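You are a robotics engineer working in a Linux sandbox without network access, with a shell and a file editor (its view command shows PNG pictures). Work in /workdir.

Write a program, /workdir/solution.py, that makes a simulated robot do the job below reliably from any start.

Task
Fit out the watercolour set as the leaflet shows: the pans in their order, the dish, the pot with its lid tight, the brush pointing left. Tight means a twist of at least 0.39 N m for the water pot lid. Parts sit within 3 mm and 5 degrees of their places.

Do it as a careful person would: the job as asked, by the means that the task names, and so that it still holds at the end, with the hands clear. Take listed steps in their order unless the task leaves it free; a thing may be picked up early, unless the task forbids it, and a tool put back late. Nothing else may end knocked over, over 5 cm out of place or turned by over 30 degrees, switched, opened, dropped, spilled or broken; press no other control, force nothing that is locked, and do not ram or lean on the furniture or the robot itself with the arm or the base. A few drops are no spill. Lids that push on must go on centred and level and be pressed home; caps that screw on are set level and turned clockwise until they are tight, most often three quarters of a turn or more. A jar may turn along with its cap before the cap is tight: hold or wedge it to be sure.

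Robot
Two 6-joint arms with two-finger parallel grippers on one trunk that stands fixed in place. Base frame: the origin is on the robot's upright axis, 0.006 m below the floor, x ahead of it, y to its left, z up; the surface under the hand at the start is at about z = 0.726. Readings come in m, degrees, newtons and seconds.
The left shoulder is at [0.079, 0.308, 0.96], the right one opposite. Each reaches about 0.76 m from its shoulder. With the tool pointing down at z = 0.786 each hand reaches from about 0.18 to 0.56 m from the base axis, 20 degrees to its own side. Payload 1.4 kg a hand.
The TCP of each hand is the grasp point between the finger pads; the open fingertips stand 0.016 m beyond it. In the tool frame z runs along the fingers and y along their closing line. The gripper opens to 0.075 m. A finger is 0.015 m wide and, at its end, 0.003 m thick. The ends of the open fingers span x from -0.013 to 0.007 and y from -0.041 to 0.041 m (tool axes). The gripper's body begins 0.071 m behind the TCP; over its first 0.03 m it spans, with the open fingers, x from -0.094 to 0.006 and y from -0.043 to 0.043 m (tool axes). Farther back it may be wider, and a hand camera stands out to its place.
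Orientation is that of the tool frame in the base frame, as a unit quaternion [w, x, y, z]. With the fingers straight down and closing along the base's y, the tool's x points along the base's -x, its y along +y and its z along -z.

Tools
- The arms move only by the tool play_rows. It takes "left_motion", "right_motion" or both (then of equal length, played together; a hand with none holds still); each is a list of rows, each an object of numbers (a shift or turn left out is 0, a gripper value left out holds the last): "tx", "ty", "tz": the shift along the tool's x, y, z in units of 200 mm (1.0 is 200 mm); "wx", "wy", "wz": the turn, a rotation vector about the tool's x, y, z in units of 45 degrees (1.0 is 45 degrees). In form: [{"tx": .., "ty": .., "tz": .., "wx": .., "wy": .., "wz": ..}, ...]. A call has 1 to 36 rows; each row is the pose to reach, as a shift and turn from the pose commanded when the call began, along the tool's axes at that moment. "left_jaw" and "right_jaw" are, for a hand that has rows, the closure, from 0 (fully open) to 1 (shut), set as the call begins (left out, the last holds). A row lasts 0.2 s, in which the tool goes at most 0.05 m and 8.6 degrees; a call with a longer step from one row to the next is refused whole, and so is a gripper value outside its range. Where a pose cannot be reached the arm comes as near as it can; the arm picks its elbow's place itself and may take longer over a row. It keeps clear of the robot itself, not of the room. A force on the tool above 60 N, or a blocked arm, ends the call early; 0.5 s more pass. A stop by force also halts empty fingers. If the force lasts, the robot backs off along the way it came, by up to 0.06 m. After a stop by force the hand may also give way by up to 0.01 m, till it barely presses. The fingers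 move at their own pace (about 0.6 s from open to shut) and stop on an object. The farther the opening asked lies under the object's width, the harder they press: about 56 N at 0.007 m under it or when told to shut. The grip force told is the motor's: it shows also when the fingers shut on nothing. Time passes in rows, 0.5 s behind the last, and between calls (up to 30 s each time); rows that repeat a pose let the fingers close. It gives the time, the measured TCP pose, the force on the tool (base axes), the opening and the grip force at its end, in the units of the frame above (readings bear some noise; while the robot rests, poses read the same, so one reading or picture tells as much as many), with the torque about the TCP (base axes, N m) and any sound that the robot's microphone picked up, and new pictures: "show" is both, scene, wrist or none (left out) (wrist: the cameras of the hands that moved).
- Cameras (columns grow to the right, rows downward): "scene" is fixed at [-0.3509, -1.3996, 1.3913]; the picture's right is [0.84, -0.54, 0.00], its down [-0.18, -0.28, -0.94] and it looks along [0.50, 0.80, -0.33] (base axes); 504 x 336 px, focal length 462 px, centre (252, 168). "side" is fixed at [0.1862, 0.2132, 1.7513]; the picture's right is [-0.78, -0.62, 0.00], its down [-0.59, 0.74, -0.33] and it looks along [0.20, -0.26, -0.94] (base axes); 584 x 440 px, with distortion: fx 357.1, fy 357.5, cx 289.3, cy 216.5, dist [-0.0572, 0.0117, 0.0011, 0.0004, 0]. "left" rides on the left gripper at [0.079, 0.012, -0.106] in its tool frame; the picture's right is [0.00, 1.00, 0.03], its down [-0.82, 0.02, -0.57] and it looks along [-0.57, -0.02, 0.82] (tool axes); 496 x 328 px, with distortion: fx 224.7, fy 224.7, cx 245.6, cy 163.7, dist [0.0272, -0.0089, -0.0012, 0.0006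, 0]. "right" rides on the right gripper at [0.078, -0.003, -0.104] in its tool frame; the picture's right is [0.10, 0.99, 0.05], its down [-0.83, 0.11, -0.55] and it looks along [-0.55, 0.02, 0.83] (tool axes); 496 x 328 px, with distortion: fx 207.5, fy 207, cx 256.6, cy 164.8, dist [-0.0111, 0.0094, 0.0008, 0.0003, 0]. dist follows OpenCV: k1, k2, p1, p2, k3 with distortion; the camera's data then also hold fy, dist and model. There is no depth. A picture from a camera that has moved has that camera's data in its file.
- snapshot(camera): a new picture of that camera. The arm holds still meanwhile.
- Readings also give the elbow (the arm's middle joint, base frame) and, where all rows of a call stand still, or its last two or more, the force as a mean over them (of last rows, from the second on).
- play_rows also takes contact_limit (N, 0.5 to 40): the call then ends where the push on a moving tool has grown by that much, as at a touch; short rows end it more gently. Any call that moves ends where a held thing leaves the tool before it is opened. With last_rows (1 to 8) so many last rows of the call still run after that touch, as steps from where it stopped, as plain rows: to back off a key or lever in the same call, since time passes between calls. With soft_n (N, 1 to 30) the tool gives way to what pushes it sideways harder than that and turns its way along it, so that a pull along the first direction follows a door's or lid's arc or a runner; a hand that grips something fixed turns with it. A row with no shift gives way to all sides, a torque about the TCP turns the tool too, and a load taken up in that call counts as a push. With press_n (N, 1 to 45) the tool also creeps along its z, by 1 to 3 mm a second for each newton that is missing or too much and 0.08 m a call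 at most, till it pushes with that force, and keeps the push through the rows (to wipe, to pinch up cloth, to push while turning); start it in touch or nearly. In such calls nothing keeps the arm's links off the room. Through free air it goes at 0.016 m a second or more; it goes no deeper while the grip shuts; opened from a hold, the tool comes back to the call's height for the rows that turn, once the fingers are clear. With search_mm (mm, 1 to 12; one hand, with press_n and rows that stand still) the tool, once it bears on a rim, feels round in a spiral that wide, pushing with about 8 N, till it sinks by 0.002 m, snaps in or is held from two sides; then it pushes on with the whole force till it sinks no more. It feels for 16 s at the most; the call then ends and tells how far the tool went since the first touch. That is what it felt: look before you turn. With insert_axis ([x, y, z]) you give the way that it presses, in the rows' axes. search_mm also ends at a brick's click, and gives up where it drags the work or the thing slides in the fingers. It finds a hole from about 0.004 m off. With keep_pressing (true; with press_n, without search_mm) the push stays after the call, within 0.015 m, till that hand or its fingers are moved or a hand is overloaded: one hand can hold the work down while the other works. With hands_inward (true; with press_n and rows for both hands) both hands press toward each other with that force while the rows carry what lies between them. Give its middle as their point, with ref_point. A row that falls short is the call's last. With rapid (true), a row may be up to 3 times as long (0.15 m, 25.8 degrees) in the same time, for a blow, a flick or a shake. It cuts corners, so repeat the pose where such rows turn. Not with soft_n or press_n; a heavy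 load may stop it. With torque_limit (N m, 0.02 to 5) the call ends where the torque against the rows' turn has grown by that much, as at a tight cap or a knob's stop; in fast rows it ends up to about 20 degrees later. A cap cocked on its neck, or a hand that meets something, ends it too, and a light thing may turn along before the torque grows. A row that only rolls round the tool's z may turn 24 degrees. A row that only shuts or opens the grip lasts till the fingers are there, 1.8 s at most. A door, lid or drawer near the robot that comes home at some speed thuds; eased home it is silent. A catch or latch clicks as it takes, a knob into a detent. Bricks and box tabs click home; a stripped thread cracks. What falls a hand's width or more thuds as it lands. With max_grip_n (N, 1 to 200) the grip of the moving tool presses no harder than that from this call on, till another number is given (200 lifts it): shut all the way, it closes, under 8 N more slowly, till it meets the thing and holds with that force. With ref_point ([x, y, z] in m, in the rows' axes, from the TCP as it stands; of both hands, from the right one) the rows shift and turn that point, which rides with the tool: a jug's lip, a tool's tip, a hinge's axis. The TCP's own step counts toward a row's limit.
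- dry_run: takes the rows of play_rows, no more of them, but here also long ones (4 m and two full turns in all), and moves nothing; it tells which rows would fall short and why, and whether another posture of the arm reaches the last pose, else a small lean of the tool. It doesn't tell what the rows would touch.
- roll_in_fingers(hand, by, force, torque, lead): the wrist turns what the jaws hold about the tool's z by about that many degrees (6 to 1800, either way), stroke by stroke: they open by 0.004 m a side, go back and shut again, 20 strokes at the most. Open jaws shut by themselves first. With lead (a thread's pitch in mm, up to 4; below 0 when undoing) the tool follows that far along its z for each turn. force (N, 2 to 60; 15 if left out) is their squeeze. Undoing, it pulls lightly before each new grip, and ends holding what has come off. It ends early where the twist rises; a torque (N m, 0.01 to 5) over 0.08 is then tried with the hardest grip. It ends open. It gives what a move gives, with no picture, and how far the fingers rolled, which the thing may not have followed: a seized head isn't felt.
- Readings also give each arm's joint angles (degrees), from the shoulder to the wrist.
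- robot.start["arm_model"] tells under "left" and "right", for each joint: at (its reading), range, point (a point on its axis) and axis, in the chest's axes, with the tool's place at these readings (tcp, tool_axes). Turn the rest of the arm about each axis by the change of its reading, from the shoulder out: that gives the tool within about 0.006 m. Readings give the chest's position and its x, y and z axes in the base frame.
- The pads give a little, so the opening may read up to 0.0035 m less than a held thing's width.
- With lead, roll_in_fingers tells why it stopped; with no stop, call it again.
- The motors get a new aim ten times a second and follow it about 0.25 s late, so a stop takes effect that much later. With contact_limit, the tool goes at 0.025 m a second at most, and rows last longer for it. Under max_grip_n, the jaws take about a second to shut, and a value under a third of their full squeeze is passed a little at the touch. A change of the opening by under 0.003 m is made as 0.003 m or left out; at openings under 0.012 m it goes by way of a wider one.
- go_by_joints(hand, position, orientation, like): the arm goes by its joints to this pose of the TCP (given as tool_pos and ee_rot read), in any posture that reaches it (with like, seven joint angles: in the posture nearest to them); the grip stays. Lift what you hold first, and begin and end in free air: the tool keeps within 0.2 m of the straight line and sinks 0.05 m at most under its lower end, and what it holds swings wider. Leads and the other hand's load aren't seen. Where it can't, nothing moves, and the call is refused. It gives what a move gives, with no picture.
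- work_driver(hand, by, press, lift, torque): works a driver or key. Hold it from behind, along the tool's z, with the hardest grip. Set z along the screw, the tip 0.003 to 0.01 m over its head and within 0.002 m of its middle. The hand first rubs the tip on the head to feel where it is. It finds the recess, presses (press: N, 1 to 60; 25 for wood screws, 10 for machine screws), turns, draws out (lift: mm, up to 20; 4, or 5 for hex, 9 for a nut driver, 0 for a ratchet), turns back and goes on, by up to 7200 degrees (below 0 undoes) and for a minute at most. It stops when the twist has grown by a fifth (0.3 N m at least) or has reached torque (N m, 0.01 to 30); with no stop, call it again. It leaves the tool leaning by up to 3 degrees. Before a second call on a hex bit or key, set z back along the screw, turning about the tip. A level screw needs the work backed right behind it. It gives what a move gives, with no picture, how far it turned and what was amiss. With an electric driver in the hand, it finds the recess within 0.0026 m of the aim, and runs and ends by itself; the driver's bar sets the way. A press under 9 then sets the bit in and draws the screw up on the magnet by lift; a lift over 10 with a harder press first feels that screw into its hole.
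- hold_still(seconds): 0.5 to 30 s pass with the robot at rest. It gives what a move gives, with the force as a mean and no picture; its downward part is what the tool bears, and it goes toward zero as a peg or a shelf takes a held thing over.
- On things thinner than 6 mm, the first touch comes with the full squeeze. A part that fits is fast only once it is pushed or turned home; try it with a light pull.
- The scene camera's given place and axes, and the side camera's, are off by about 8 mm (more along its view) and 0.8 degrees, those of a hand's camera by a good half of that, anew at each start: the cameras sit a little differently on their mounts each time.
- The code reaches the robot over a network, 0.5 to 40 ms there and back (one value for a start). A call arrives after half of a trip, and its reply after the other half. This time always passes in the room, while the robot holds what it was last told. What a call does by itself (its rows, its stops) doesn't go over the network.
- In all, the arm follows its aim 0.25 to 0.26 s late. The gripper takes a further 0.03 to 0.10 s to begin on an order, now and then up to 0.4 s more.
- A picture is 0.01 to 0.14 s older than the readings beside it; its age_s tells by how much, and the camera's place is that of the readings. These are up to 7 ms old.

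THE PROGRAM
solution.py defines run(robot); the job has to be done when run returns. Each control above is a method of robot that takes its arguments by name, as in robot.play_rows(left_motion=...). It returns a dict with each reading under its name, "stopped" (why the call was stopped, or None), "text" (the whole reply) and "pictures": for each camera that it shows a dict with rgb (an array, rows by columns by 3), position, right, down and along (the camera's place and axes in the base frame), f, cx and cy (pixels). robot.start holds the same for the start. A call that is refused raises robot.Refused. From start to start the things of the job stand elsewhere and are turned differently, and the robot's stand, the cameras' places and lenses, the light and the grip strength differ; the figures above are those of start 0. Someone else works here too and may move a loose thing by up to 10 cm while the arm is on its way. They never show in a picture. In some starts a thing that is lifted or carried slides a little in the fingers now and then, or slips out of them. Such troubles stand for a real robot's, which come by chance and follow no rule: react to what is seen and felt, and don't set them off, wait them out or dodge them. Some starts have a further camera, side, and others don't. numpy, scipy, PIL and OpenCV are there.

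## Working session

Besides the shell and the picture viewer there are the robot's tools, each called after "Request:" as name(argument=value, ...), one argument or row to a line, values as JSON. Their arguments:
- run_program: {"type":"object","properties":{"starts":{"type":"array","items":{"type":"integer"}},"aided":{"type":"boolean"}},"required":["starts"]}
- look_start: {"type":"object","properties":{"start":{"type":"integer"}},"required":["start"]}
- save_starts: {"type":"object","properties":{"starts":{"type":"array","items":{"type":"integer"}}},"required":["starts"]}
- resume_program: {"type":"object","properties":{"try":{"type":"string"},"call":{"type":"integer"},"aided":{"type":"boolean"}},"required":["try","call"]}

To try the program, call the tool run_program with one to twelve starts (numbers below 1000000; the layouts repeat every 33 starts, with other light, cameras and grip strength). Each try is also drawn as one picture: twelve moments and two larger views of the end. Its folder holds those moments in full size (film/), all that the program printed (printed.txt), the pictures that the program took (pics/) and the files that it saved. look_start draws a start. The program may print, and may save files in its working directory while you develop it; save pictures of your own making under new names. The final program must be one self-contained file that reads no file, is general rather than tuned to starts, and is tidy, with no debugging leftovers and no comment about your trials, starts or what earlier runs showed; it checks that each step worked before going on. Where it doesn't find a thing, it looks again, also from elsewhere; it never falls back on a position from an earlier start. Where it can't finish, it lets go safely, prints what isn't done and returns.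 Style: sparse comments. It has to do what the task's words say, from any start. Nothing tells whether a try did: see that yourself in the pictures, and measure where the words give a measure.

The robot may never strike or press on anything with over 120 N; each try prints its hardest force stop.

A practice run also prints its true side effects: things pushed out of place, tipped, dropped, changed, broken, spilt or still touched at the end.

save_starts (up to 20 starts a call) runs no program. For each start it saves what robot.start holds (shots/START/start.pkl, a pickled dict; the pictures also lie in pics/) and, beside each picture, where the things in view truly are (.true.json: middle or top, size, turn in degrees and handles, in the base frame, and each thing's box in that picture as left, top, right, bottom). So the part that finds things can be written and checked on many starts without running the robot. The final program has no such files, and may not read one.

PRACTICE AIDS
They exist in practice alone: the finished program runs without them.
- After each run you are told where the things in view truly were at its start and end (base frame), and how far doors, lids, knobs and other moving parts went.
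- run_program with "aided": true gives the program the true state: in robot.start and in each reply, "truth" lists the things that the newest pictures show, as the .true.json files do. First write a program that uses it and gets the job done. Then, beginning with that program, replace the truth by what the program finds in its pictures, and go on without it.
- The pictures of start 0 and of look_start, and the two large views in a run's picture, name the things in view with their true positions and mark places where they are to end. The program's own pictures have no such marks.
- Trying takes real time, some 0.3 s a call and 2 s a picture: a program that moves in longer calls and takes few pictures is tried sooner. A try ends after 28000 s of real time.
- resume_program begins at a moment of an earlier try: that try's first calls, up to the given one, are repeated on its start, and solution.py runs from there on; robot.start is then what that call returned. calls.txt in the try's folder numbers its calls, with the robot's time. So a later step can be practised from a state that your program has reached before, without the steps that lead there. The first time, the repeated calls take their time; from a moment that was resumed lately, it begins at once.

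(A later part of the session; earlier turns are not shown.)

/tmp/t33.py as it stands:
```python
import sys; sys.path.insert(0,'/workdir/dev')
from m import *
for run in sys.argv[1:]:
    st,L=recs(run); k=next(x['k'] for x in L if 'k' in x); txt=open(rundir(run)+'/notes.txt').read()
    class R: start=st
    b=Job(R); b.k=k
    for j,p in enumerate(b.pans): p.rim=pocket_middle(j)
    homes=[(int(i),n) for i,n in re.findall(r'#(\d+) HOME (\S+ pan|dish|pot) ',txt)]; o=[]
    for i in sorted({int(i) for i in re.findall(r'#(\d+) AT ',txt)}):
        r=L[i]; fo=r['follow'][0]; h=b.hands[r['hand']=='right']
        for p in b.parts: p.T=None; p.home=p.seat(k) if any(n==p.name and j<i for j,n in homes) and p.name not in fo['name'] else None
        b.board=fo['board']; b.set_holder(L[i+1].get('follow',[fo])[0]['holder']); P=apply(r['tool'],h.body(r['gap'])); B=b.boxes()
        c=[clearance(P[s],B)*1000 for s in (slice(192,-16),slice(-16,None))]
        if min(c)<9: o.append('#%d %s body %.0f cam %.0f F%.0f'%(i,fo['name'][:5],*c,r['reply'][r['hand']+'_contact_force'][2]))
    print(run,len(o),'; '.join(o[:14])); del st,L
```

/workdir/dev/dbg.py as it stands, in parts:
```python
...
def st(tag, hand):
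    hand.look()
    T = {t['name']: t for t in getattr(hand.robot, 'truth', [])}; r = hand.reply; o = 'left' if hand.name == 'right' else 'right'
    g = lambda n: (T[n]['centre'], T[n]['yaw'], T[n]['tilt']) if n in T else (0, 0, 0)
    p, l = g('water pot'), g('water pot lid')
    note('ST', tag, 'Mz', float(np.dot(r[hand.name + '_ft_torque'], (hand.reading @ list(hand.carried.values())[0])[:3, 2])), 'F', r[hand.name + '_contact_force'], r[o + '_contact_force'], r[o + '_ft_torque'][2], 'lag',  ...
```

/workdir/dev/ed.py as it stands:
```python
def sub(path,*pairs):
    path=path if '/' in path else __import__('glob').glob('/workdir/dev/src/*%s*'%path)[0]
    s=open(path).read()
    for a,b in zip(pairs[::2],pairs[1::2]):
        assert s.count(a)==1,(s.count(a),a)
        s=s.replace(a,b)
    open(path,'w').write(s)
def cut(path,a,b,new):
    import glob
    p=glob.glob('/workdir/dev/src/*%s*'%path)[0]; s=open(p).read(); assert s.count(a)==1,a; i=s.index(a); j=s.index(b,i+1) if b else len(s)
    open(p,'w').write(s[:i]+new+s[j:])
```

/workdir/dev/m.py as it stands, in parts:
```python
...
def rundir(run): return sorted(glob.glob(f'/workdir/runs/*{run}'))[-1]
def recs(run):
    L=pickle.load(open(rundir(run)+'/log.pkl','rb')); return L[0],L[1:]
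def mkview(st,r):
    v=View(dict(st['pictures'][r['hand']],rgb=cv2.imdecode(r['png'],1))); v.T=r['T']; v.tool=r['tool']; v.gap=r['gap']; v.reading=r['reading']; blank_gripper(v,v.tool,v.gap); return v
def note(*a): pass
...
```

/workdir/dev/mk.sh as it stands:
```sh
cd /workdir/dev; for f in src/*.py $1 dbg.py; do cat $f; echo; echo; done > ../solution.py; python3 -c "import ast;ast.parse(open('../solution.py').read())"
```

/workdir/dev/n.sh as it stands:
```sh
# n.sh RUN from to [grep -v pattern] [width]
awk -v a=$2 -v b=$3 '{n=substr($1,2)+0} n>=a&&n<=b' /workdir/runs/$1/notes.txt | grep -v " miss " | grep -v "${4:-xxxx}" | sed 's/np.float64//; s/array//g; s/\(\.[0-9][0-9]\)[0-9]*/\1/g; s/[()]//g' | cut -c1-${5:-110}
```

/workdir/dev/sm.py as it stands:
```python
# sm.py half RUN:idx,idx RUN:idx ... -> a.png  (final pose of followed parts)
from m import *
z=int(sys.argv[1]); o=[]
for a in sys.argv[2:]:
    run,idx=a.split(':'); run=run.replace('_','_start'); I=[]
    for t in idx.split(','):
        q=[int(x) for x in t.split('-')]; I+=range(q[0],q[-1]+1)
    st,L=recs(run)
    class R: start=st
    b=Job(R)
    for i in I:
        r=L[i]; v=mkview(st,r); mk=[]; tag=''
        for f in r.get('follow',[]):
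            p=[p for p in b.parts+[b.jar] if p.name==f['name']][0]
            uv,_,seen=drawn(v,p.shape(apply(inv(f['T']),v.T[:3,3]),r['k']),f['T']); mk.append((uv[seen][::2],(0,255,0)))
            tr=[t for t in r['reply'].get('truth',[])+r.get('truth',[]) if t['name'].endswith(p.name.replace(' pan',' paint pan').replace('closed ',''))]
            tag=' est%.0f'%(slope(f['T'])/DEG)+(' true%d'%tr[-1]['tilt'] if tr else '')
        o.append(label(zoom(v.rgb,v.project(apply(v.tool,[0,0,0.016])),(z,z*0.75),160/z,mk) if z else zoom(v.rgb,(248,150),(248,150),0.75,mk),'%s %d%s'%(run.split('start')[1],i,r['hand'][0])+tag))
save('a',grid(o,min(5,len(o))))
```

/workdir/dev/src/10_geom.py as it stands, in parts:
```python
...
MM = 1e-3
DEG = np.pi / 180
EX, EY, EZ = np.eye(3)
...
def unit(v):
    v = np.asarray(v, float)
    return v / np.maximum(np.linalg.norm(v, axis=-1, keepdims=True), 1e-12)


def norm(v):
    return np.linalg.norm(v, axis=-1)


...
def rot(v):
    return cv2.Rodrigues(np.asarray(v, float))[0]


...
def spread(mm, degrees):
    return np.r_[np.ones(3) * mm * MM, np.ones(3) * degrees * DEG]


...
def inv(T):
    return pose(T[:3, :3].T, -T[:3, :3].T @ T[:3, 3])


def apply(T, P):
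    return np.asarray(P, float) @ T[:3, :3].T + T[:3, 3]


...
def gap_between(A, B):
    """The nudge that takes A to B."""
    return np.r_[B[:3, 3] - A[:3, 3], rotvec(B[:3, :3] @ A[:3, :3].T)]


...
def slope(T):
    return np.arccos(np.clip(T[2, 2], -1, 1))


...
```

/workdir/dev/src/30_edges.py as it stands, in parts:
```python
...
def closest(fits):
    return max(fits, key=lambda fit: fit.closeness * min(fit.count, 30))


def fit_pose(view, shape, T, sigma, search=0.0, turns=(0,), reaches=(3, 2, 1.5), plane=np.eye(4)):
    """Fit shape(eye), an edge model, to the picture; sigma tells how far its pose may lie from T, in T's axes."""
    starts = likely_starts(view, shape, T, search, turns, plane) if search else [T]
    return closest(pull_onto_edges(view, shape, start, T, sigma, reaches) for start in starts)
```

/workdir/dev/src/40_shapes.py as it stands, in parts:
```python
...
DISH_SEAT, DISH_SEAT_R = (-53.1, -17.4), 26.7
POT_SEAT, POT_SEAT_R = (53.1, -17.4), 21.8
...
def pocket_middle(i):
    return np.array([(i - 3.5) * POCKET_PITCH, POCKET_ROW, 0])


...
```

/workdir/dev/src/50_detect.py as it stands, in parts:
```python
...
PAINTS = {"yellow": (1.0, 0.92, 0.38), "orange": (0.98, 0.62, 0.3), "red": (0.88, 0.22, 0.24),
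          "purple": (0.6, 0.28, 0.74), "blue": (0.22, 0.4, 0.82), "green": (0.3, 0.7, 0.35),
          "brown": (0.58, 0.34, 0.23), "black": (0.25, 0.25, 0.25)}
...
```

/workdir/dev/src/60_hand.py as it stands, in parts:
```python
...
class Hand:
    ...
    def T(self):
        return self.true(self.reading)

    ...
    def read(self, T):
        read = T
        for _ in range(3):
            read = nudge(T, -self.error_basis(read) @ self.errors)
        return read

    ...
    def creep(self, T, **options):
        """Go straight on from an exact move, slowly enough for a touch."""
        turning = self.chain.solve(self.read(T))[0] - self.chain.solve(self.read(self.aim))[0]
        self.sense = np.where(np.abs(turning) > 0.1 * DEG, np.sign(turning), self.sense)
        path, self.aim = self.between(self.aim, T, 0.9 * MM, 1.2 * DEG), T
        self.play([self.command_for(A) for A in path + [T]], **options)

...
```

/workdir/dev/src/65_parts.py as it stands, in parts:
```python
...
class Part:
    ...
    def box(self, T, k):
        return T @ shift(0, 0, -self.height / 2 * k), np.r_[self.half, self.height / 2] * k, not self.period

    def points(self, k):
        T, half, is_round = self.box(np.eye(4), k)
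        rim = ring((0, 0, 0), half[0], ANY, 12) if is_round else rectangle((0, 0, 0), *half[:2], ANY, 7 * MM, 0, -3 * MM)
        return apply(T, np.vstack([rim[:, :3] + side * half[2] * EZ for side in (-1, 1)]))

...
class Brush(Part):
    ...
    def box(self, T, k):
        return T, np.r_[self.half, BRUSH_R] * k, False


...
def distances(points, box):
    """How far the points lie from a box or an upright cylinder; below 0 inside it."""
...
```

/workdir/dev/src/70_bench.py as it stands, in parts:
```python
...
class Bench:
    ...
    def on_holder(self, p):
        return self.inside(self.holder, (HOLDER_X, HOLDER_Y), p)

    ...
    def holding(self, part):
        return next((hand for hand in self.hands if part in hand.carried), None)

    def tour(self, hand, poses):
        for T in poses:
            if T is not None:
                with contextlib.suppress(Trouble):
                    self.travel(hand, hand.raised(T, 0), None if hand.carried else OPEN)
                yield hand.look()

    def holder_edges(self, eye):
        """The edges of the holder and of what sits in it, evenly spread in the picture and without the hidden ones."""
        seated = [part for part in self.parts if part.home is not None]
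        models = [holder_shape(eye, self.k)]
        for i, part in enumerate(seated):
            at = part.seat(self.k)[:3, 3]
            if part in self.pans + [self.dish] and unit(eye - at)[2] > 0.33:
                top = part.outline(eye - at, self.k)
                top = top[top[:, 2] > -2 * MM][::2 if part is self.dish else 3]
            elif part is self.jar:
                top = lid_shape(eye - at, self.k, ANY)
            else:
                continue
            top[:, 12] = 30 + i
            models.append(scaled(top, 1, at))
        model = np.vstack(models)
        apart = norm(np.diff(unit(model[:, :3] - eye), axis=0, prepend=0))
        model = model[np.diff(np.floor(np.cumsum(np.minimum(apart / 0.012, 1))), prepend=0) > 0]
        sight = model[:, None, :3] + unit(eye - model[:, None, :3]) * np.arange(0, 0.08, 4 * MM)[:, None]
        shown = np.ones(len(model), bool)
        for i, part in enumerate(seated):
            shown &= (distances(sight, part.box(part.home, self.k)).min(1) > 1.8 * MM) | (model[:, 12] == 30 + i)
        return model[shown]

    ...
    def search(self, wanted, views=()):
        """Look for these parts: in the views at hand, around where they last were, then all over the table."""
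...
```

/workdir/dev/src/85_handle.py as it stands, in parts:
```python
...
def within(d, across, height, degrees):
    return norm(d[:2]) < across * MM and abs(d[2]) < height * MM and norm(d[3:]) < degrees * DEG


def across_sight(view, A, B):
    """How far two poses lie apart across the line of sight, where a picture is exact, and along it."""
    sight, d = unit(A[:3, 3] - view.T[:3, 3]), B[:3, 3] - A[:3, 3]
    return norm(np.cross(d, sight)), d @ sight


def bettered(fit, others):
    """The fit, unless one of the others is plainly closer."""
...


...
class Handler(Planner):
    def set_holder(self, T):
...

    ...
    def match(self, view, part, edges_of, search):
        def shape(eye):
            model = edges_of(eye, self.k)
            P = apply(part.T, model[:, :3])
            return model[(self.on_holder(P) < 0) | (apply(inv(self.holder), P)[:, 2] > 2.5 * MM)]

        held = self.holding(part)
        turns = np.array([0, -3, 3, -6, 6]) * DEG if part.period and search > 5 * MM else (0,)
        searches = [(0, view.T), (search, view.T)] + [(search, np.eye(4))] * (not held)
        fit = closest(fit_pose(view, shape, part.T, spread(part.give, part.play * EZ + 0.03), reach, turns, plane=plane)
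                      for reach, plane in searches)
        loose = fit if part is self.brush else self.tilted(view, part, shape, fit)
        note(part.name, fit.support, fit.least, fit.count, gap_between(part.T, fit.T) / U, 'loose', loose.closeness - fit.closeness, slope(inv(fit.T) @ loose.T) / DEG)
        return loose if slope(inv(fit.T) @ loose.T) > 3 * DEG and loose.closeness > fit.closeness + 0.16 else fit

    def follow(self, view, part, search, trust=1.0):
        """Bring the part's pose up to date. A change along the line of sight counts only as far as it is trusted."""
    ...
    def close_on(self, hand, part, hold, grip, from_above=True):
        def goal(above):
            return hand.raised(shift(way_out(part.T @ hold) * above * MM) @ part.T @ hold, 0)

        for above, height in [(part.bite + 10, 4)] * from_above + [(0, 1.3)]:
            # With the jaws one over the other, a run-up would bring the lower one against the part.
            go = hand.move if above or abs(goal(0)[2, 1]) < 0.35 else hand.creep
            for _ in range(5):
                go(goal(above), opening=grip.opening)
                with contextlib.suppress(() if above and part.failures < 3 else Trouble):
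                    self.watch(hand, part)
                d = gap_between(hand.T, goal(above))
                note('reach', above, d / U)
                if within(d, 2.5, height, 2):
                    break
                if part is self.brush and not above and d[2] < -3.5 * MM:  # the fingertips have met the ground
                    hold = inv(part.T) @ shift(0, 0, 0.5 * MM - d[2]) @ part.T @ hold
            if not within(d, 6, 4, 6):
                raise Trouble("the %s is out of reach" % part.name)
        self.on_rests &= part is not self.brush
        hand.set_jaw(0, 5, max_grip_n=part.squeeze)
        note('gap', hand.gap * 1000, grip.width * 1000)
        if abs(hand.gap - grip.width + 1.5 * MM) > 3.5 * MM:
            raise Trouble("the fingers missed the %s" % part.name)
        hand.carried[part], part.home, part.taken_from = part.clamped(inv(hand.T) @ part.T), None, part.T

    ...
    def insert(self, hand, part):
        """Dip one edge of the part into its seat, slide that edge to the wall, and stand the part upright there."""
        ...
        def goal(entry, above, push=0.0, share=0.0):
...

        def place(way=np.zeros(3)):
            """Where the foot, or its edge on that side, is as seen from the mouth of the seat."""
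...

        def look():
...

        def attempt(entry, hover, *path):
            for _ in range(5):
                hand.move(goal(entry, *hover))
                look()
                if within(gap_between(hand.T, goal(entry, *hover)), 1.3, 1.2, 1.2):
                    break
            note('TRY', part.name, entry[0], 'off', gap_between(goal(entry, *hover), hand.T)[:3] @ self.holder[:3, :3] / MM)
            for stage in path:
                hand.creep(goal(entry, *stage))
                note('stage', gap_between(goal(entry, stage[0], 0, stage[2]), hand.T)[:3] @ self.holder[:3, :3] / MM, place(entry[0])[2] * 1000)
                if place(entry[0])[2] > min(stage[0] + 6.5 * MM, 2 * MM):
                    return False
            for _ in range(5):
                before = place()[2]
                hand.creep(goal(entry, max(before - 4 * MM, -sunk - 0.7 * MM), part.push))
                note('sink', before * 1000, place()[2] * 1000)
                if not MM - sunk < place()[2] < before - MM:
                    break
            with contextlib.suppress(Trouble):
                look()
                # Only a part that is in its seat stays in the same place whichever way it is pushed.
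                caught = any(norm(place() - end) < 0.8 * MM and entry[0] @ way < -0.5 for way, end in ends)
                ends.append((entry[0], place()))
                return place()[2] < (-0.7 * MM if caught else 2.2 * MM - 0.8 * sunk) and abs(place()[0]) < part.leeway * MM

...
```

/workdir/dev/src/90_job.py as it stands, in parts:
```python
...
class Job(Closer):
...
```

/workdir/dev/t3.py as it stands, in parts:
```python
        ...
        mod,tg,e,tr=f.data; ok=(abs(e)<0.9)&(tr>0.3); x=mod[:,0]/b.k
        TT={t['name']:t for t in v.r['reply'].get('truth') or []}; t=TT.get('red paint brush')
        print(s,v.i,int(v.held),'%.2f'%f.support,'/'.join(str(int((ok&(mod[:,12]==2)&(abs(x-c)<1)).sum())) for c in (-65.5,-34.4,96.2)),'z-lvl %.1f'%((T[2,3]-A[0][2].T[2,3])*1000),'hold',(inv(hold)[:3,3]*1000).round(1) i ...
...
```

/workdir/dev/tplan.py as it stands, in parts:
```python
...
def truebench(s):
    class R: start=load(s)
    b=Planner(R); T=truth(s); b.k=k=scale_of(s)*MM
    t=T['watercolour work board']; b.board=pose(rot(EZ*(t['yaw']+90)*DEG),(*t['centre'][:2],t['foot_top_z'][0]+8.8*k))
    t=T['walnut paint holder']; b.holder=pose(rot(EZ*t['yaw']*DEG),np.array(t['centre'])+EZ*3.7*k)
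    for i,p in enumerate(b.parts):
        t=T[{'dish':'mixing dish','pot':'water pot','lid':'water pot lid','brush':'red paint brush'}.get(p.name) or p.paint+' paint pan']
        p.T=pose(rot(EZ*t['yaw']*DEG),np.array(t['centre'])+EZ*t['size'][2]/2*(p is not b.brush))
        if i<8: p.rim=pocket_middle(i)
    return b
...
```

```bash
cd /workdir/dev; sed -i 's/if min(c)<9/if min(c)<float(os.environ.get("C",9))/; s/^import sys;/import sys,os;/' /tmp/t33.py; C=26 python3 /tmp/t33.py 031_start{83,76,80}; python3 - <<'E'
from m import *
st,L=recs('031_start83')
for i in range(101,110):
    r=L[i]; T={t['name']:t for t in r['reply']['truth']}; t=T['walnut paint holder']; f=lambda n:(rot(-EZ*t['yaw']*DEG)@(np.array(T[n]['centre'])-t['centre'])*1000).round() if n in T else None
    H=L[i+1].get('follow',r['follow'])[0]['holder']
    print(i,t['centre'],t['tilt'],'pan',f('purple paint pan'),'red',f('red paint pan'),'cam',(apply(inv(H),r['T'][:3,3])*1000).round(),'cmd-read',((r['cmd']-r['reading'])[:3,3]*1000).round(),r['reply']['right_contact_force'],r['reply']['right_ft_torque'])
E
```

```text
031_start83 0 
031_start76 0 
031_start80 0 
101 [0.456, -0.147, 0.751] 0 pan [-14.  48.  18.] red [-46.  49.   4.] cam [-151.   36.   80.] cmd-read [ 1.  1. -1.] [-3.8, -1.0, 2.0] [-0.01, 0.07, -0.05]
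102 [0.455, -0.148, 0.751] 0 pan [-15.  47.   6.] red [-46.  48.   4.] cam [-137.   44.   92.] cmd-read [-1. -1. -3.] [-5.7, -2.7, 5.9] [-0.11, -0.02, 0.04]
103 [0.456, -0.148, 0.751] 0 pan [-18.  48.  25.] red [-46.  49.   4.] cam [-138.   45.  113.] cmd-read [1. 0. 3.] [1.3, 0.1, -4.1] [0.05, -0.06, 0.08]
104 [0.468, -0.141, 0.752] 4 pan [-28.  52.  16.] red [-46.  48.   1.] cam [-168.   54.   67.] cmd-read [-2. -1. -7.] [-8.9, -5.5, 21.7] [0.05, 0.68, 0.11]
105 [0.483, -0.134, 0.751] 2 pan [-28.  53.  13.] red [-54.  48.  10.] cam [-172.   55.   48.] cmd-read [-8. -5. -8.] [-1.3, -0.3, 4.0] [0.05, -0.01, -0.03]
106 [0.482, -0.134, 0.752] 4 pan [-17.  52.  10.] red [-54.  48.   7.] cam [-159.   53.   59.] cmd-read [-2. -2. -5.] [-4.8, -3.0, 11.2] [0.02, 0.31, 0.01]
107 [0.483, -0.134, 0.752] 4 pan [-18.  51.  10.] red [-55.  49.   7.] cam [-160.   51.   54.] cmd-read [-4. -4. -5.] [-2.3, -0.3, 6.8] [0.07, 0.2, -0.01]
108 [0.483, -0.134, 0.752] 3 pan [-21.  51.  11.] red [-54.  48.   8.] cam [-134.   52.   46.] cmd-read [-6. -4. -7.] [-0.1, -0.5, 5.1] [0.07, 0.0, -0.06]
109 [0.484, -0.134, 0.751] 0 pan [-35.  48.  23.] red [-57.  49.  12.] cam [-178.   36.   65.] cmd-read [-0. -2.  1.] [1.3, 1.0, -4.9] [0.12, -0.03, 0.03]
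```

```bash
cd /workdir/dev; python3 - <<'E'
from ed import *
sub('85_','''        searches = [(0, view.T), (search, view.T)] + [(search, np.eye(4))] * (not held)
        fit = closest(fit_pose(view, shape, part.T, spread(part.give, part.play * EZ + 0.03), reach, turns, plane=plane)
                      for reach, plane in searches)
''','''        fit, *others = [fit_pose(view, shape, part.T, spread(part.give, part.play * EZ + 0.03), reach, turns, plane=plane)
                        for reach, plane in [(0, view.T), (search, view.T)] + [(search, np.eye(4))] * (not held)]
        fit = bettered(fit, others) if held else closest([fit] + others)
''','''        return loose if slope(inv(fit.T) @ loose.T) > 3 * DEG and loose.closeness > fit.closeness + 0.16 else fit
''','''        # A fit that leaps may have caught the next edge along.
        doubt = 0.16 + 0.03 * bool(held) * np.clip(across_sight(view, fit.T, loose.T)[0] / MM - 2, 0, 6)
        return loose if slope(inv(fit.T) @ loose.T) > 3 * DEG and loose.closeness > fit.closeness + doubt else fit
''','''                if within(gap_between(hand.T, goal(entry, *hover)), 1.3, 1.2, 1.2):
                    break
''','''                d = gap_between(hand.T, goal(entry, *hover))
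                if within(d, 1.3, 1.2, 1.2):
                    break
                if d[2] < -5.5 * MM:  # it rests on something
                    return False
''')
E
python3 - <<'E'
import glob,re,numpy as np
Z=[]
for f in sorted(glob.glob('/workdir/runs/0[23]*_start*/notes.txt')):
    if f[14:17]<'028': continue
    t=open(f).read()
    for blk in re.findall(r'((?:.*\n){1,40}?)#\d+ TRY (.*?) \[.*off \[(.*)\]',t):
        pass
    cur=[]
    for l in t.split('\n'):
        g=re.match(r'#(\d+) AT \[(.*?)\] F \[(.*)\]',l)
        if g: cur.append((int(g[1]),float(g[2].split()[2]),float(g[3].split(',')[2])))
        if ' DONE' in l or ' entry' in l: cur=[]
        g=re.match(r'#\d+ TRY (\D*) \[.*off \[(.*)\]',l)
        if g and cur:
            z0=cur[-1][1]-float(g[2].split()[2]); Z+=[(z-z0,F,f[15:-10],i,g[1]) for i,z,F in cur]; cur=[]
print(len(Z),np.percentile([z[0] for z in Z],[1,10,50,90,99]).round(1)); print([(round(z[0],1),)+z[1:] for z in sorted(Z)[-12:]]); print([(round(z[0],1),)+z[1:] for z in sorted(Z,key=lambda z:z[1])[-8:]])
E
```

```text
1104 [-5.6 -1.8 -0.1  1.4  3.6]
[(3.6, 1.2, '31_start81', 86, 'purple pan'), (3.8, 1.2, '28_start10', 282, 'brush'), (4.1, 1.6, '28_start9', 166, 'brown pan'), (4.3, 4.0, '31_start83', 105, 'purple pan'), (5.8, 0.2, '29_start45', 144, 'black pan'), (7.6, 3.6, '29_start8', 490, 'brush'), (9.1, 21.7, '31_start83', 104, 'purple pan'), (11.2, 1.1, '29_start35', 293, 'brush'), (11.2, 3.4, '29_start35', 350, 'brush'), (13.3, 1.0, '29_start35', 289, 'brush'), (14.3, 0.4, '29_start35', 345, 'brush'), (15.5, 2.8, '29_start35', 342, 'brush')]
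[(0.8, 5.5, '31_start81', 226, 'brush'), (2.7, 5.6, '31_start81', 218, 'brush'), (1.4, 5.9, '29_start35', 281, 'brush'), (2.9, 6.5, '29_start35', 280, 'brush'), (1.1, 6.8, '31_start83', 107, 'purple pan'), (-1.5, 7.9, '29_start8', 483, 'brush'), (-0.2, 11.2, '31_start83', 106, 'purple pan'), (9.1, 21.7, '31_start83', 104, 'purple pan')]
```

```bash
cd /workdir/dev; sh mk.sh exp10.py; cat at.py | head -40 | cut -c1-240; python3 at.py 031 sum | cut -c1-300; sh n.sh 031_start76 232 250 "miss\|holder\|stands\|pot 0\|pot 1" 110 | head -50
```

```text
# at.py RUN [all|sum]: entry attempts
import re,sys,glob,numpy as np
tot={}; mode=(sys.argv+[''])[2]
for d in sorted(glob.glob('/workdir/runs/%s*/notes.txt'%sys.argv[1])):
    cur=None; pl=''; v=''
    for l in open(d):
        w=l.split()
        if len(w)<2: continue
        if w[1]=='VARIANT': v='v'+w[2]
        if w[1]=='plan': pl=re.search(r'(left|right) pitch (\S+) width (\S+)',l); pl='%s p%s w%s'%(pl[1][0],pl[2][:4],pl[3][:2])
        if w[1]=='TRY': name=l.split('TRY ')[1].split(' [')[0]; e=np.array(re.findall(r'\[(.*?)\]',l)[0].split(),float); cur='s%s %s %s %s %s (%.1f,%.1f)'%(d.split('/')[3][9:],w[0],v,name[:4],pl,e[0],e[1])
        if w[1]=='stage': a=np.array(re.findall(r'\[(.*?)\]',l)[0].split(),float); cur+=' |%.0f %.0f z%.1f'%(a[0],a[1],float(w[-1]))
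        if w[1]=='sink': cur+=' >%.1f'%float(w[-1])
        if w[1]=='AT' and cur: at=np.array(re.findall(r'\[(.*?)\]',l)[0].split(),float)
        if w[1]=='DONE':
            cur+=' @%.1f %.1f %.1f %.0f %.0f %.1f'%tuple(at)
            t=tot.setdefault(name.split()[-1]+v,[0,0]); t[1]+=1; t[0]+=w[2]=='True'
            if mode!='sum' and (w[2]!='True' or mode): print(cur.replace('.0,',',').replace('.0)',')'),w[2][0])
print(tot)
{'pan': [49, 77], 'dish': [6, 9], 'pot': [13, 19], 'lid': [6, 6], 'brush': [8, 14]}
#232 ST twist Mz 0.51 F [-2.8, -3.5, -0.6] [0.1, 1.1, 0.6] -0.43 lag 1.37 pot 21.0, 25 rel 349 call 992
#233 ST twist Mz 1.01 F [-5.0, -7.7, -3.4] [0.3, 3.4, 2.3] -0.92 lag 2.02 pot 20.0, 26 rel 348 call 994
#234 entry [-0.83 0.56 0. ] 0.92 [2.17 inf]
#236 AT [-1.07 2.79 3.83 -5.55 -8.34 0.28] F [-6.2, 3.8, 0.9]
#237 AT [ 1.22 -0.72 8.48 -6.25 -8.66 0.17] F [-0.7, -0.1, 1.3]
#237 TRY closed pot [-0.83 0.56 0. ] off [-0.18 0.57 0.33]
#237 stage [ 0.56 -0.15 -1.07] -4.02
#237 stage [ 0.94 -0.87 0.85] -6.13
#237 stage [-0.19 -1.75 1.86] -7.22
#237 stage [-0.65 -0.26 3.53] -6.2
#237 sink -5.87 -6.05
#238 AT [ 0.62 -0.96 -4.71 -0.15 -0.82 0.04] F [-9.9, 4.8, 3.4]
#238 DONE False
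#240 AT [ 0.05 0.05 8.13 -6.33 -8.66 -0.09] F [-0.4, -0.3, 1.6]
#241 AT [ 2.07 -0.95 7.85 -6.1 -9.1 0.09] F [-6.6, 3.5, 0.0]
#241 TRY closed pot [-0.83 0.56 0. ] off [-0.06 0.43 -0.38]
#241 stage [ 0.79 0.14 -1.17] -4.14
#241 stage [ 1.23 -0.57 -0.4 ] -7.38
#241 stage [ 0.12 -1.06 2.11] -6.97
#241 stage [-0.53 0.97 4.22] -5.52
#241 sink -5.18 -5.74
#242 AT [ 0.11 -0.7 -4.18 0.43 -0.51 0.04] F [-9.8, 4.8, 4.1]
#242 DONE False
#244 AT [ 2.58 0.04 9.81 -6.38 -9.07 -0.1 ] F [-1.0, -0.2, 1.5]
#245 AT [ 2.49 0.04 7.37 -5.91 -9.12 0.05] F [-1.1, 0.5, 2.5]
#246 AT [ 2.17 -1.97 7.38 -5.99 -9.09 -0.02] F [0.1, -0.1, 1.5]
#246 TRY closed pot [-0.83 0.56 0. ] off [-0.38 -0.4 -0.84]
#246 stage [ 2.69 -1.31 -0.38] -3.37
#246 stage [ 1.91 -0.75 0.54] -6.44
#246 stage [-0.14 -0.77 2.31] -6.77
#246 stage [-0.31 1.06 4.08] -5.67
#246 sink -5.32 -5.38
#247 AT [ 0.42 -0.55 -4.21 0.19 -0.64 0.08] F [-3.1, 2.5, 2.8]
#247 DONE False
#249 TROUBLE the closed pot doesn't go in
```

```bash
cd /workdir/dev; cat > /tmp/t34.py <<'E'
import sys; sys.path.insert(0,'/workdir/dev')
from m import *
NAME={'dish':'mixing dish','pot':'water pot','closed pot':'water pot','lid':'water pot lid','brush':'red paint brush'}
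for run in sys.argv[1:]:
    st,L=recs(run); k=next(x['k'] for x in L if 'k' in x); txt=open(rundir(run)+'/notes.txt').read(); pl=''
    for l in txt.split('\n'):
        w=l.split()
        if len(w)<2: continue
        if w[1]=='plan': g=re.search(r'(left|right) pitch (\S+) width (\S+)',l); pl='%s p%s w%s'%(g[1][0],g[2][:4],g[3][:2])
        if w[1]=='TRY': name=l.split('TRY ')[1].split(' [')[0]; e=np.array(re.findall(r'\[(.*?)\]',l)[0].split(),float); zs=[]; off=np.array(re.findall(r'\[(.*?)\]',l)[1].split(),float); i0=int(w[0][1:])
        if w[1] in('stage','sink'): zs.append(round(float(w[-1])))
        if w[1]=='AT': at=np.array(re.findall(r'\[(.*?)\]',l)[0].split(),float)
        if w[1]=='DONE' and w[2]!='True' and name!='brush':
            T={t['name']:t for t in L[int(w[0][1:])]['reply']['truth']}; t=T['walnut paint holder']; p=T.get(NAME.get(name) or name.replace(' pan',' paint pan'))
            seat=pocket_middle(list(PAINTS).index(name[:-4]))[:2] if 'pan' in name else np.array(DISH_SEAT if name=='dish' else POT_SEAT)
            c=rot(-EZ*t['yaw']*DEG)@(np.array(p['centre'])-t['centre'])*1000-np.r_[seat*k*1000,0]
            print(run[9:],w[0],name[:5],pl,'(%.0f %.0f)'%tuple(e[:2]),'off %.0f %.0f'%tuple(off[:2]),*zs,'est %.1f %.1f %.1f r%.0f %.0f %.0f'%tuple(at),'true %.1f %.1f %.0f'%tuple(c),'t%d/%d y%d'%(p['tilt'],t['tilt'],(p['yaw']-t['yaw']+90)%180-90),'(hover)'*(i0==int(w[0][1:])))
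    del st,L
E
python3 /tmp/t34.py 031_start{68,76,81,74,80,83}; grep -n "^POT_\|^FOOT_\|^WHOLE\|^PAN_\|^LID_\|^JAR" -A1 src/40_shapes.py | cut -c1-170 | grep -v "^--\|^[0-9]*-$"
```

```text
68 #56 yello r p10 w42 (-1 1) off -0 -0 -2 -3 -6 -5 -6 -6 est -0.9 1.9 0.6 r0 4 0 true 0.0 2.0 12 t3/0 y0 
68 #104 purpl r p10 w42 (1 1) off 1 -1 -2 -3 -4 -4 -2 -1 est 0.6 -1.9 0.3 r-1 -0 0 true 0.5 -2.1 11 t1/0 y0 
68 #107 purpl r p10 w42 (1 -1) off -1 -0 -3 -2 -3 -3 -3 -3 est 0.6 -0.2 -1.9 r1 0 -0 true 0.3 -1.1 9 t0/0 y0 
68 #178 dish r p10 w52 (-1 1) off -1 0 -6 -7 -7 -5 -5 est -0.7 -2.6 -1.6 r-1 3 1 true 0.2 1.0 9 t5/0 y59 
68 #181 dish r p10 w52 (1 -1) off -0 -0 -4 -6 -6 -6 -6 est 0.5 -2.4 -1.9 r0 4 0 true 1.6 -0.7 9 t5/0 y59 
68 #186 dish r p10 w52 (-1 1) off 0 0 -2 -2 -2 -2 -2 -2 est -2.3 0.4 1.2 r-0 4 -0 true -2.0 1.6 13 t5/0 y59 
76 #109 brown l p28 w43 (1 1) off 0 -1 -3 -2 -6 -3 -4 -4 est 9.8 3.7 1.0 r-0 -1 0 true 10.5 4.3 12 t2/0 y2 
76 #114 brown l p28 w43 (-1 -1) off -0 1 -1 -2 -2 -2 -2 -1 est -0.2 -0.3 1.1 r1 -1 0 true 2.0 -0.7 11 t2/0 y1 
76 #119 brown l p28 w43 (-1 1) off 1 -0 -2 -2 -2 -1 0 est 2.8 -3.9 0.8 r-1 -0 -1 true 4.2 -4.6 11 t1/0 y-1 
76 #134 brown l p28 w43 (-1 1) off -0 -1 -3 -3 -2 -2 -5 -5 est -2.3 6.5 4.7 r-2 13 -6 true -0.7 -0.1 6 t1/0 y-1 
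76 #138 brown l p28 w43 (-1 -1) off 0 -0 -2 -4 -4 -4 -5 -4 est -1.2 4.9 5.2 r-2 13 -6 true -0.0 -1.3 7 t2/0 y0 
76 #238 close l p28 w44 (-1 1) off -0 1 -4 -6 -7 -6 -6 est 0.6 -1.0 -4.7 r-0 -1 0 true -1.0 -1.6 25 t1/0 y57 
76 #242 close l p28 w44 (-1 1) off -0 0 -4 -7 -7 -6 -6 est 0.1 -0.7 -4.2 r0 -1 0 true -1.0 -1.6 25 t1/0 y57 
76 #247 close l p28 w44 (-1 1) off -0 -0 -3 -6 -7 -6 -5 est 0.4 -0.6 -4.2 r0 -1 0 true -1.0 -1.6 25 t1/0 y57 
76 #264 close l p28 w44 (-1 1) off 0 0 -4 -7 -8 -6 -6 est 1.2 -1.4 -5.2 r-0 -1 0 true 0.2 -0.9 24 t1/0 y-33 
76 #268 close l p28 w44 (-1 1) off -1 -0 -3 -6 -9 -6 -6 est 1.2 -0.5 -4.6 r-1 -0 0 true 0.2 -0.9 25 t1/0 y-33 
76 #272 close l p28 w44 (-1 1) off -1 1 -1 -7 -9 -6 -6 est 1.1 -0.5 -4.6 r-1 -0 0 true 0.2 -0.9 25 t1/0 y-33 
81 #81 purpl l p0 w43 (-1 1) off -0 1 -1 -1 0 -1 1 est 1.2 -1.1 8.7 r-7 -11 0 true -0.0 -0.6 18 t12/0 y2 (hover)
80 #57 orang l p28 w42 (1 1) off -1 -0 -2 -3 -7 -8 -5 -4 est -1.5 0.1 -2.0 r3 0 1 true -0.1 -0.1 10 t4/1 y1 
80 #72 red p l p10 w42 (-1 1) off 1 0 -1 -3 -6 -6 -4 -3 est -1.2 0.5 -1.8 r1 0 -0 true 0.5 -0.3 11 t4/3 y0 
80 #77 red p l p10 w42 (-1 -1) off 0 -1 -3 -3 -3 -5 -4 -3 est -1.1 -0.1 -0.8 r4 -0 -0 true 0.5 -0.3 10 t5/1 y0 
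80 #82 red p l p10 w42 (1 1) off -0 0 -2 -4 -6 -3 -3 est -0.7 0.3 -0.6 r5 1 0 true 0.4 -0.0 10 t5/0 y1 
80 #134 brown l p20 w42 (-1 1) off 0 1 -1 -3 -5 -6 -5 -4 est 1.4 3.3 3.8 r-1 12 -2 true -0.3 0.4 8 t4/4 y0 
80 #139 brown l p20 w42 (1 -1) off 1 0 -3 -1 -4 -4 -5 -4 est 1.5 2.6 4.5 r-1 11 -1 true 0.8 -0.5 8 t5/4 y0 
80 #144 brown l p20 w42 (-1 -1) off 0 1 -3 -2 -3 -5 -5 est 1.0 2.7 4.1 r-1 10 -1 true -0.2 -0.6 8 t4/4 y0 
83 #95 purpl r p20 w41 (1 1) off 0 -0 -2 -5 -5 -7 -6 -4 est 1.5 -1.8 6.0 r2 11 4 true -0.2 -0.6 6 t1/1 y0 
83 #102 purpl r p20 w41 (-1 -1) off -1 -1 -2 -3 -4 -4 -4 -3 est 1.4 -2.2 6.1 r2 11 4 true 0.7 -1.1 6 t1/0 y0 
83 #108 purpl r p20 w41 (-1 1) off 10 6 3 est 13.7 2.0 7.6 r-4 -8 -3 true -5.2 3.0 11 t12/3 y4 (hover)
83 #146 blue  r p10 w41 (-1 1) off -0 1 -2 -4 -3 -3 -1 0 est 1.0 0.5 0.6 r-0 -0 -0 true 2.3 -0.0 10 t0/0 y0 
83 #149 blue  r p10 w41 (1 -1) off -1 1 0 0 0 -1 -1 0 est 4.3 -1.0 0.3 r0 -0 -0 true 5.8 -1.9 10 t0/0 y0 
83 #194 brown r p20 w41 (-1 1) off -1 0 -3 -3 -2 -2 0 0 est 1.9 0.9 1.0 r-0 -1 -0 true 2.9 0.9 10 t1/0 y1 
83 #199 brown r p20 w41 (-1 -1) off 0 -1 -3 -4 -3 -3 -1 0 est 1.7 -1.1 0.5 r0 -1 -0 true 2.9 -1.3 10 t1/0 y0 
83 #202 brown r p20 w41 (-1 1) off -1 1 -3 -2 -3 -1 0 est 2.0 1.1 0.7 r-0 -1 0 true 2.6 2.3 10 t1/0 y1 
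83 #216 brown r p20 w41 (-1 -1) off -1 -0 -3 -3 -3 -2 -1 0 est 2.4 -0.9 0.7 r0 -1 -0 true 3.3 -0.4 10 t1/0 y1 
83 #220 brown r p20 w41 (-1 1) off 1 1 -3 -4 -3 -5 -5 -5 est 2.5 -1.3 5.0 r2 8 4 true -0.7 -0.2 5 t1/0 y0 
83 #223 brown r p20 w41 (-1 -1) off 0 0 -2 -1 -2 0 1 est 2.0 -3.8 10.3 r1 22 3 true 1.6 -0.3 11 t4/0 y2 
83 #260 brown r p20 w41 (-1 1) off -1 -0 -3 -4 -4 -4 -3 -3 est 1.4 1.0 -0.2 r3 -10 4 true 0.3 -0.1 7 t3/0 y1 
11:POT_SEAT, POT_SEAT_R = (53.1, -17.4), 21.8
12-CRADLE_XS, CRADLE_Y, CRADLE_Z = (-27.1, 65.7), -68.55, 13.5
67:PAN_X, PAN_Y, PAN_Z = 13.52, 21.22, 13.6
68-DISH_R, DISH_Z = 26.04, 17.36
69:LID_R, LID_Z = 21.6, 12.53
70:POT_R, POT_Z, JAR_Z = 21.22, 48.2, 52.0
71-DISH_PROFILE = np.array([[0.5, DISH_R], [16.5, 25.8]])  # depth under the top, radius
72:LID_PROFILE = np.array([[0.3, LID_R], [LID_Z, LID_R]])
73:POT_PROFILE = np.array([[0.1, 17.8], [8, 17], [17, POT_R], [45, 21]])
74:FOOT_PROFILE = np.array([[0, 19.6], [1.6, 21], [30, POT_R]])
75:WHOLE_POT = np.vstack([POT_PROFILE, [[POT_Z - 1.6, 21], [POT_Z, 19.6]]])
76:WHOLE_JAR = np.vstack([LID_PROFILE, [LID_Z + 0.1, 17.5], WHOLE_POT[2:] + [JAR_Z - POT_Z, 0]])
77-BRUSH_R = 5.55
```

```bash
cd /workdir/dev; python3 - <<'E'
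from ed import *
sub('85_','''            for _ in range(5):
                before = place()[2]
                hand.creep(goal(entry, max(before - 4 * MM, -sunk - 0.7 * MM), part.push))
                note('sink', before * 1000, place()[2] * 1000)
                if not MM - sunk < place()[2] < before - MM:
                    break
            with contextlib.suppress(Trouble):
                look()
                # Only a part that is in its seat stays in the same place whichever way it is pushed.
                caught = any(norm(place() - end) < 0.8 * MM and entry[0] @ way < -0.5 for way, end in ends)
                ends.append((entry[0], place()))
                return place()[2] < (-0.7 * MM if caught else 2.2 * MM - 0.8 * sunk) and abs(place()[0]) < part.leeway * MM
''','''            with contextlib.suppress(Trouble):
                # The holder may have tipped or slid under the first push.
                done = sink(entry) or norm(place()[:2]) < 3.5 * MM and sink(entry)
                ends.append((entry[0], place()))
                return done
''','''        def attempt(entry, hover, *path):
''','''        def sink(entry):
            for _ in range(5):
                before = place()[2]
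                hand.creep(goal(entry, max(before - (8 if before < -2.5 * MM else 4) * MM, -sunk - 0.7 * MM), part.push))
                note('sink', before * 1000, place()[2] * 1000)
                if not MM - sunk < place()[2] < before - MM:
                    break
            look()
            # Only a part that is in its seat stays in the same place whichever way it is pushed.
            caught = any(norm(place() - end) < 0.8 * MM and entry[0] @ way < -0.5 for way, end in ends)
            return place()[2] < (-0.7 * MM if caught else 2.2 * MM - 0.8 * sunk) and abs(place()[0]) < part.leeway * MM

        def attempt(entry, hover, *path):
''','''            return model[(self.on_holder(P) < 0) | (apply(inv(self.holder), P)[:, 2] > 2.5 * MM)]

        held = self.holding(part)
''','''            shown = (self.on_holder(P) < 0) | (apply(inv(self.holder), P)[:, 2] > 2.5 * MM)
            for other in neighbours:
                shown &= in_sight(P, view.T[:3, 3], other.box(other.T, self.k), 0.8 * MM)
            return model[shown]

        held = self.holding(part)
        neighbours = [pan for pan in self.pans if pan is not part and pan.home is not None
                      and 0.02 < norm(gap_between(pan.T, part.T)[:3]) < 0.05]
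''')
sub('70_','''        sight = model[:, None, :3] + unit(eye - model[:, None, :3]) * np.arange(0, 0.08, 4 * MM)[:, None]
''','','''(distances(sight, part.box(part.home, self.k)).min(1) > 1.8 * MM) |''','''in_sight(model[:, :3], eye, part.box(part.home, self.k), 1.8 * MM) |''')
s=open('src/65_parts.py').read()
open('src/65_parts.py','w').write(s.rstrip('\n')+'''


def in_sight(points, eye, box, margin):
    """Which of the points the box doesn't hide."""
    rays = points[:, None] + unit(eye - points[:, None]) * np.arange(0, 0.08, 4 * MM)[:, None]
    return distances(rays, box).min(1) > margin
''')
E
sh mk.sh exp10.py; cat > /tmp/t35.py <<'E'
import sys; sys.path.insert(0,'/workdir/dev')
from m import *
import m
for run in sys.argv[1:]:
    st,L=recs(run); k=next(x['k'] for x in L if 'k' in x); txt=open(rundir(run)+'/notes.txt').read()
    class R: start=st
    b=Job(R); b.k=k
    for j,p in enumerate(b.pans): p.rim=pocket_middle(j)
    homes=[(int(i),n) for i,n in re.findall(r'#(\d+) HOME (\S+ pan|dish|pot) ',txt)]; o=[]; S=[]
    held={int(i) for i in re.findall(r'#(\d+) AT ',txt)}; sup={int(i):float(s) for i,s in re.findall(r'#(\d+) \w+ pan (\S+) .*loose',txt)[::-1]}
    for i in sorted(held|{j for j,n in homes}):
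        r=L[i]; fo=r['follow'][0]; h=b.hands[r['hand']=='right']
        if 'pan' not in fo['name']: continue
        for p in b.parts: p.T=None; p.home=p.seat(k) if any(n==p.name and j<i for j,n in homes) and p.name not in fo['name'] else None
        b.board=fo['board']; b.set_holder(fo['holder']); p=next(p for p in b.parts if p.name==fo['name']); p.T=fo['prior']
        for x in b.hands: x.carried={}
        if i in held: h.carried={p:inv(r['tool'])@p.T}
        v=mkview(st,r); v.tool=r['tool']; v.hand=h; v.rec={'fits':[]}; N=[]; m.note=lambda *a:N.append(a)
        try: b.follow(v,p,*fo['args'][0],**fo['args'][1])
        except Trouble: o.append('#%d UNSEEN'%i)
        S.append((sup[i],N[0][1])); d=gap_between(fo['T'],p.T)/U; t=next(t for t in r['reply']['truth'] if t['name']==p.paint+' paint pan')
        if norm(d[:3])>1.5 or norm(d[3:])>2.5: o.append('#%d d%.0f tilt %.0f>%.0f true %d'%(i,norm(d[:3]),slope(fo['T'])/DEG,slope(p.T)/DEG,t['tilt']))
    print(run,len(S),np.mean(S,0).round(3),'; '.join(o)); del st,L
E
export OMP_NUM_THREADS=1 OPENBLAS_NUM_THREADS=1; python3 /tmp/t35.py 031_start{83,68,76} > /tmp/o0 2>&1 & python3 /tmp/t35.py 031_start{81,74,80} >/tmp/o1 2>&1; wait; cat /tmp/o0 /tmp/o1 | cut -c1-500
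```

```text
031_start83 90 [0.892 0.876] #95 d2 tilt 11>10 true 1; #98 d1 tilt 6>7 true 6; #99 d5 tilt 13>9 true 12; #102 d8 tilt 12>30 true 1; #104 d13 tilt 9>33 true 10; #105 UNSEEN; #107 UNSEEN; #107 d4 tilt 12>12 true 11; #108 d9 tilt 12>12 true 12; #194 d2 tilt 0>13 true 1; #197 d2 tilt 13>13 true 13; #199 d2 tilt 0>14 true 1; #202 d2 tilt 0>13 true 1; #215 UNSEEN; #216 d2 tilt 1>13 true 1; #220 d0 tilt 8>8 true 1; #223 d8 tilt 23>15 true 4; #248 d3 tilt 1>1 true 1; #260 d1 tilt 11>1 true 3; #264 d2 ti
031_start68 50 [0.982 0.995] #155 d4 tilt 3>1 true 1; #168 d5 tilt 1>1 true 0
031_start76 64 [0.942 0.936] #109 d2 tilt 1>1 true 2; #112 UNSEEN; #114 d8 tilt 1>25 true 2; #119 UNSEEN; #138 d8 tilt 14>30 true 2; #142 d6 tilt 1>19 true 2; #150 d3 tilt 1>14 true 1
031_start81 51 [0.948 0.932] #46 d2 tilt 3>1 true 2; #111 d6 tilt 1>30 true 2; #120 d5 tilt 0>29 true 1
031_start74 36 [0.989 0.996] 
031_start80 69 [0.929 0.914] #57 d3 tilt 4>7 true 4; #62 d6 tilt 4>4 true 5; #115 d2 tilt 4>8 true 5; #134 d5 tilt 13>13 true 4; #139 d4 tilt 12>12 true 5; #144 d5 tilt 11>12 true 4; #170 d8 tilt 4>9 true 5
```

```bash
cd /workdir/dev; python3 - <<'E'
from ed import *
sub('85_','''            shown = (self.on_holder(P) < 0) | (apply(inv(self.holder), P)[:, 2] > 2.5 * MM)
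            for other in neighbours:
                shown &= in_sight(P, view.T[:3, 3], other.box(other.T, self.k), 0.8 * MM)
            return model[shown]

        held = self.holding(part)
        neighbours = [pan for pan in self.pans if pan is not part and pan.home is not None
                      and 0.02 < norm(gap_between(pan.T, part.T)[:3]) < 0.05]
''','''            return model[(self.on_holder(P) < 0) | (apply(inv(self.holder), P)[:, 2] > 2.5 * MM)]

        held = self.holding(part)
''')
sub('70_','''        shown = np.ones(len(model), bool)
''','''        sight = model[:, None, :3] + unit(eye - model[:, None, :3]) * np.arange(0, 0.08, 4 * MM)[:, None]
        shown = np.ones(len(model), bool)
''','''in_sight(model[:, :3], eye, part.box(part.home, self.k), 1.8 * MM) |''','''(distances(sight, part.box(part.home, self.k)).min(1) > 1.8 * MM) |''')
cut('65_','\n\ndef in_sight',None,'')
E
sh mk.sh exp10.py;export OMP_NUM_THREADS=1 OPENBLAS_NUM_THREADS=1; python3 /tmp/t35.py 031_start{83,68,76} > /tmp/o0 2>&1 & python3 /tmp/t35.py 031_start{81,74,80} >/tmp/o1 2>&1; wait; cat /tmp/o0 /tmp/o1 | cut -c1-500; sed -n '/^def paint_shape/,/^def silhouette/p;/^def pan_top_shape/,/^$/p' src/40_shapes.py; python3 sm.py 60 031_83:194,220,260 031_76:114,134 031_80:134 031_81:111
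```

```text
031_start83 90 [0.892 0.875] #95 d2 tilt 11>10 true 1; #98 d1 tilt 6>7 true 6; #99 d5 tilt 13>9 true 12; #102 d1 tilt 12>11 true 1; #104 d13 tilt 9>33 true 10; #105 UNSEEN; #107 UNSEEN; #107 d4 tilt 12>12 true 11; #108 d9 tilt 12>12 true 12; #194 d2 tilt 0>13 true 1; #197 d2 tilt 13>13 true 13; #199 d2 tilt 0>14 true 1; #202 d2 tilt 0>13 true 1; #215 UNSEEN; #216 d2 tilt 1>13 true 1; #220 d0 tilt 8>8 true 1; #223 d8 tilt 23>15 true 4; #248 d3 tilt 1>1 true 1; #260 d1 tilt 11>1 true 3; #376 d11 t
031_start68 50 [0.982 0.995] #155 d4 tilt 3>1 true 1; #168 d5 tilt 1>1 true 0
031_start76 64 [0.942 0.931] #109 d2 tilt 1>1 true 2; #111 d1 tilt 13>16 true 14; #112 UNSEEN; #114 d4 tilt 1>8 true 2; #119 d12 tilt 0>19 true 1; #134 d8 tilt 13>19 true 1; #138 d10 tilt 14>17 true 2; #142 d7 tilt 1>30 true 2
031_start81 51 [0.948 0.931] #46 d2 tilt 3>1 true 2; #111 d6 tilt 1>30 true 2; #120 d3 tilt 0>19 true 1
031_start74 36 [0.989 0.996] 
031_start80 69 [0.929 0.911] #57 d3 tilt 4>5 true 4; #62 d3 tilt 4>5 true 5; #115 d2 tilt 4>8 true 5; #134 d5 tilt 13>13 true 4; #139 d4 tilt 12>12 true 5; #144 d5 tilt 11>12 true 4; #170 UNSEEN
def paint_shape(eye, k, ink):
    paint = rectangle((0, 0, 0), 11.52, 19.38, ink, 1.6, 0, 1.5)
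    paint[facing(paint, eye / k) > 0, 2] = -0.3
    return scaled(paint, k)


def pan_shape(eye, k, ink):
    shell = rectangle((0, 0, -0.3), PAN_X, PAN_Y, WHITER, 2.2, 1, 2)
    wall = facing(shell, eye / k)
    shell[wall > 0.05, :3] += 0.3 * shell[wall > 0.05, 6:9] - 12.45 * EZ
    parts = [shell[wall > -0.45]]
    for sx, sy in itertools.product((-1, 1), repeat=2):
        shows_side, shows_end = sx * eye[0] > PAN_X * k, sy * eye[1] > PAN_Y * k
        if shows_side != shows_end:
            parts.append(line((sx * PAN_X, sy * PAN_Y, 0), (sx * (PAN_X - 0.3), sy * (PAN_Y - 0.3), -13),
                              -sy * EY if shows_side else -sx * EX, WHITER, 1.6, 2, 1.5))
    return np.vstack([paint_shape(eye, k, ink), scaled(parts, k)])


def pan_top_shape(k):
def pan_top_shape(k):
    return scaled(rectangle((0, 0, -0.1), PAN_X, PAN_Y, LIGHTER, 1.8, 0, 1.5), k)
    return scaled(rectangle((0, 0, -0.1), PAN_X, PAN_Y, LIGHTER, 1.8, 0, 1.5), k)



def backlit_pan_shape(eye, k, ink):
    """Against the light the walls are dark, and glare whitens the far side of the paint."""
    model = pan_shape(eye, k, ink)
    walls = model[(model[:, 12] > 0) & (model[:, 2] < -k)]
    walls[:, 9:12] = DARKER
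    return np.vstack([model[(model[:, 12] == 0) & (facing(model, eye) > -0.3)], pan_top_shape(k), walls])


def silhouette(profile, eye, change, label=0, n=72):
```

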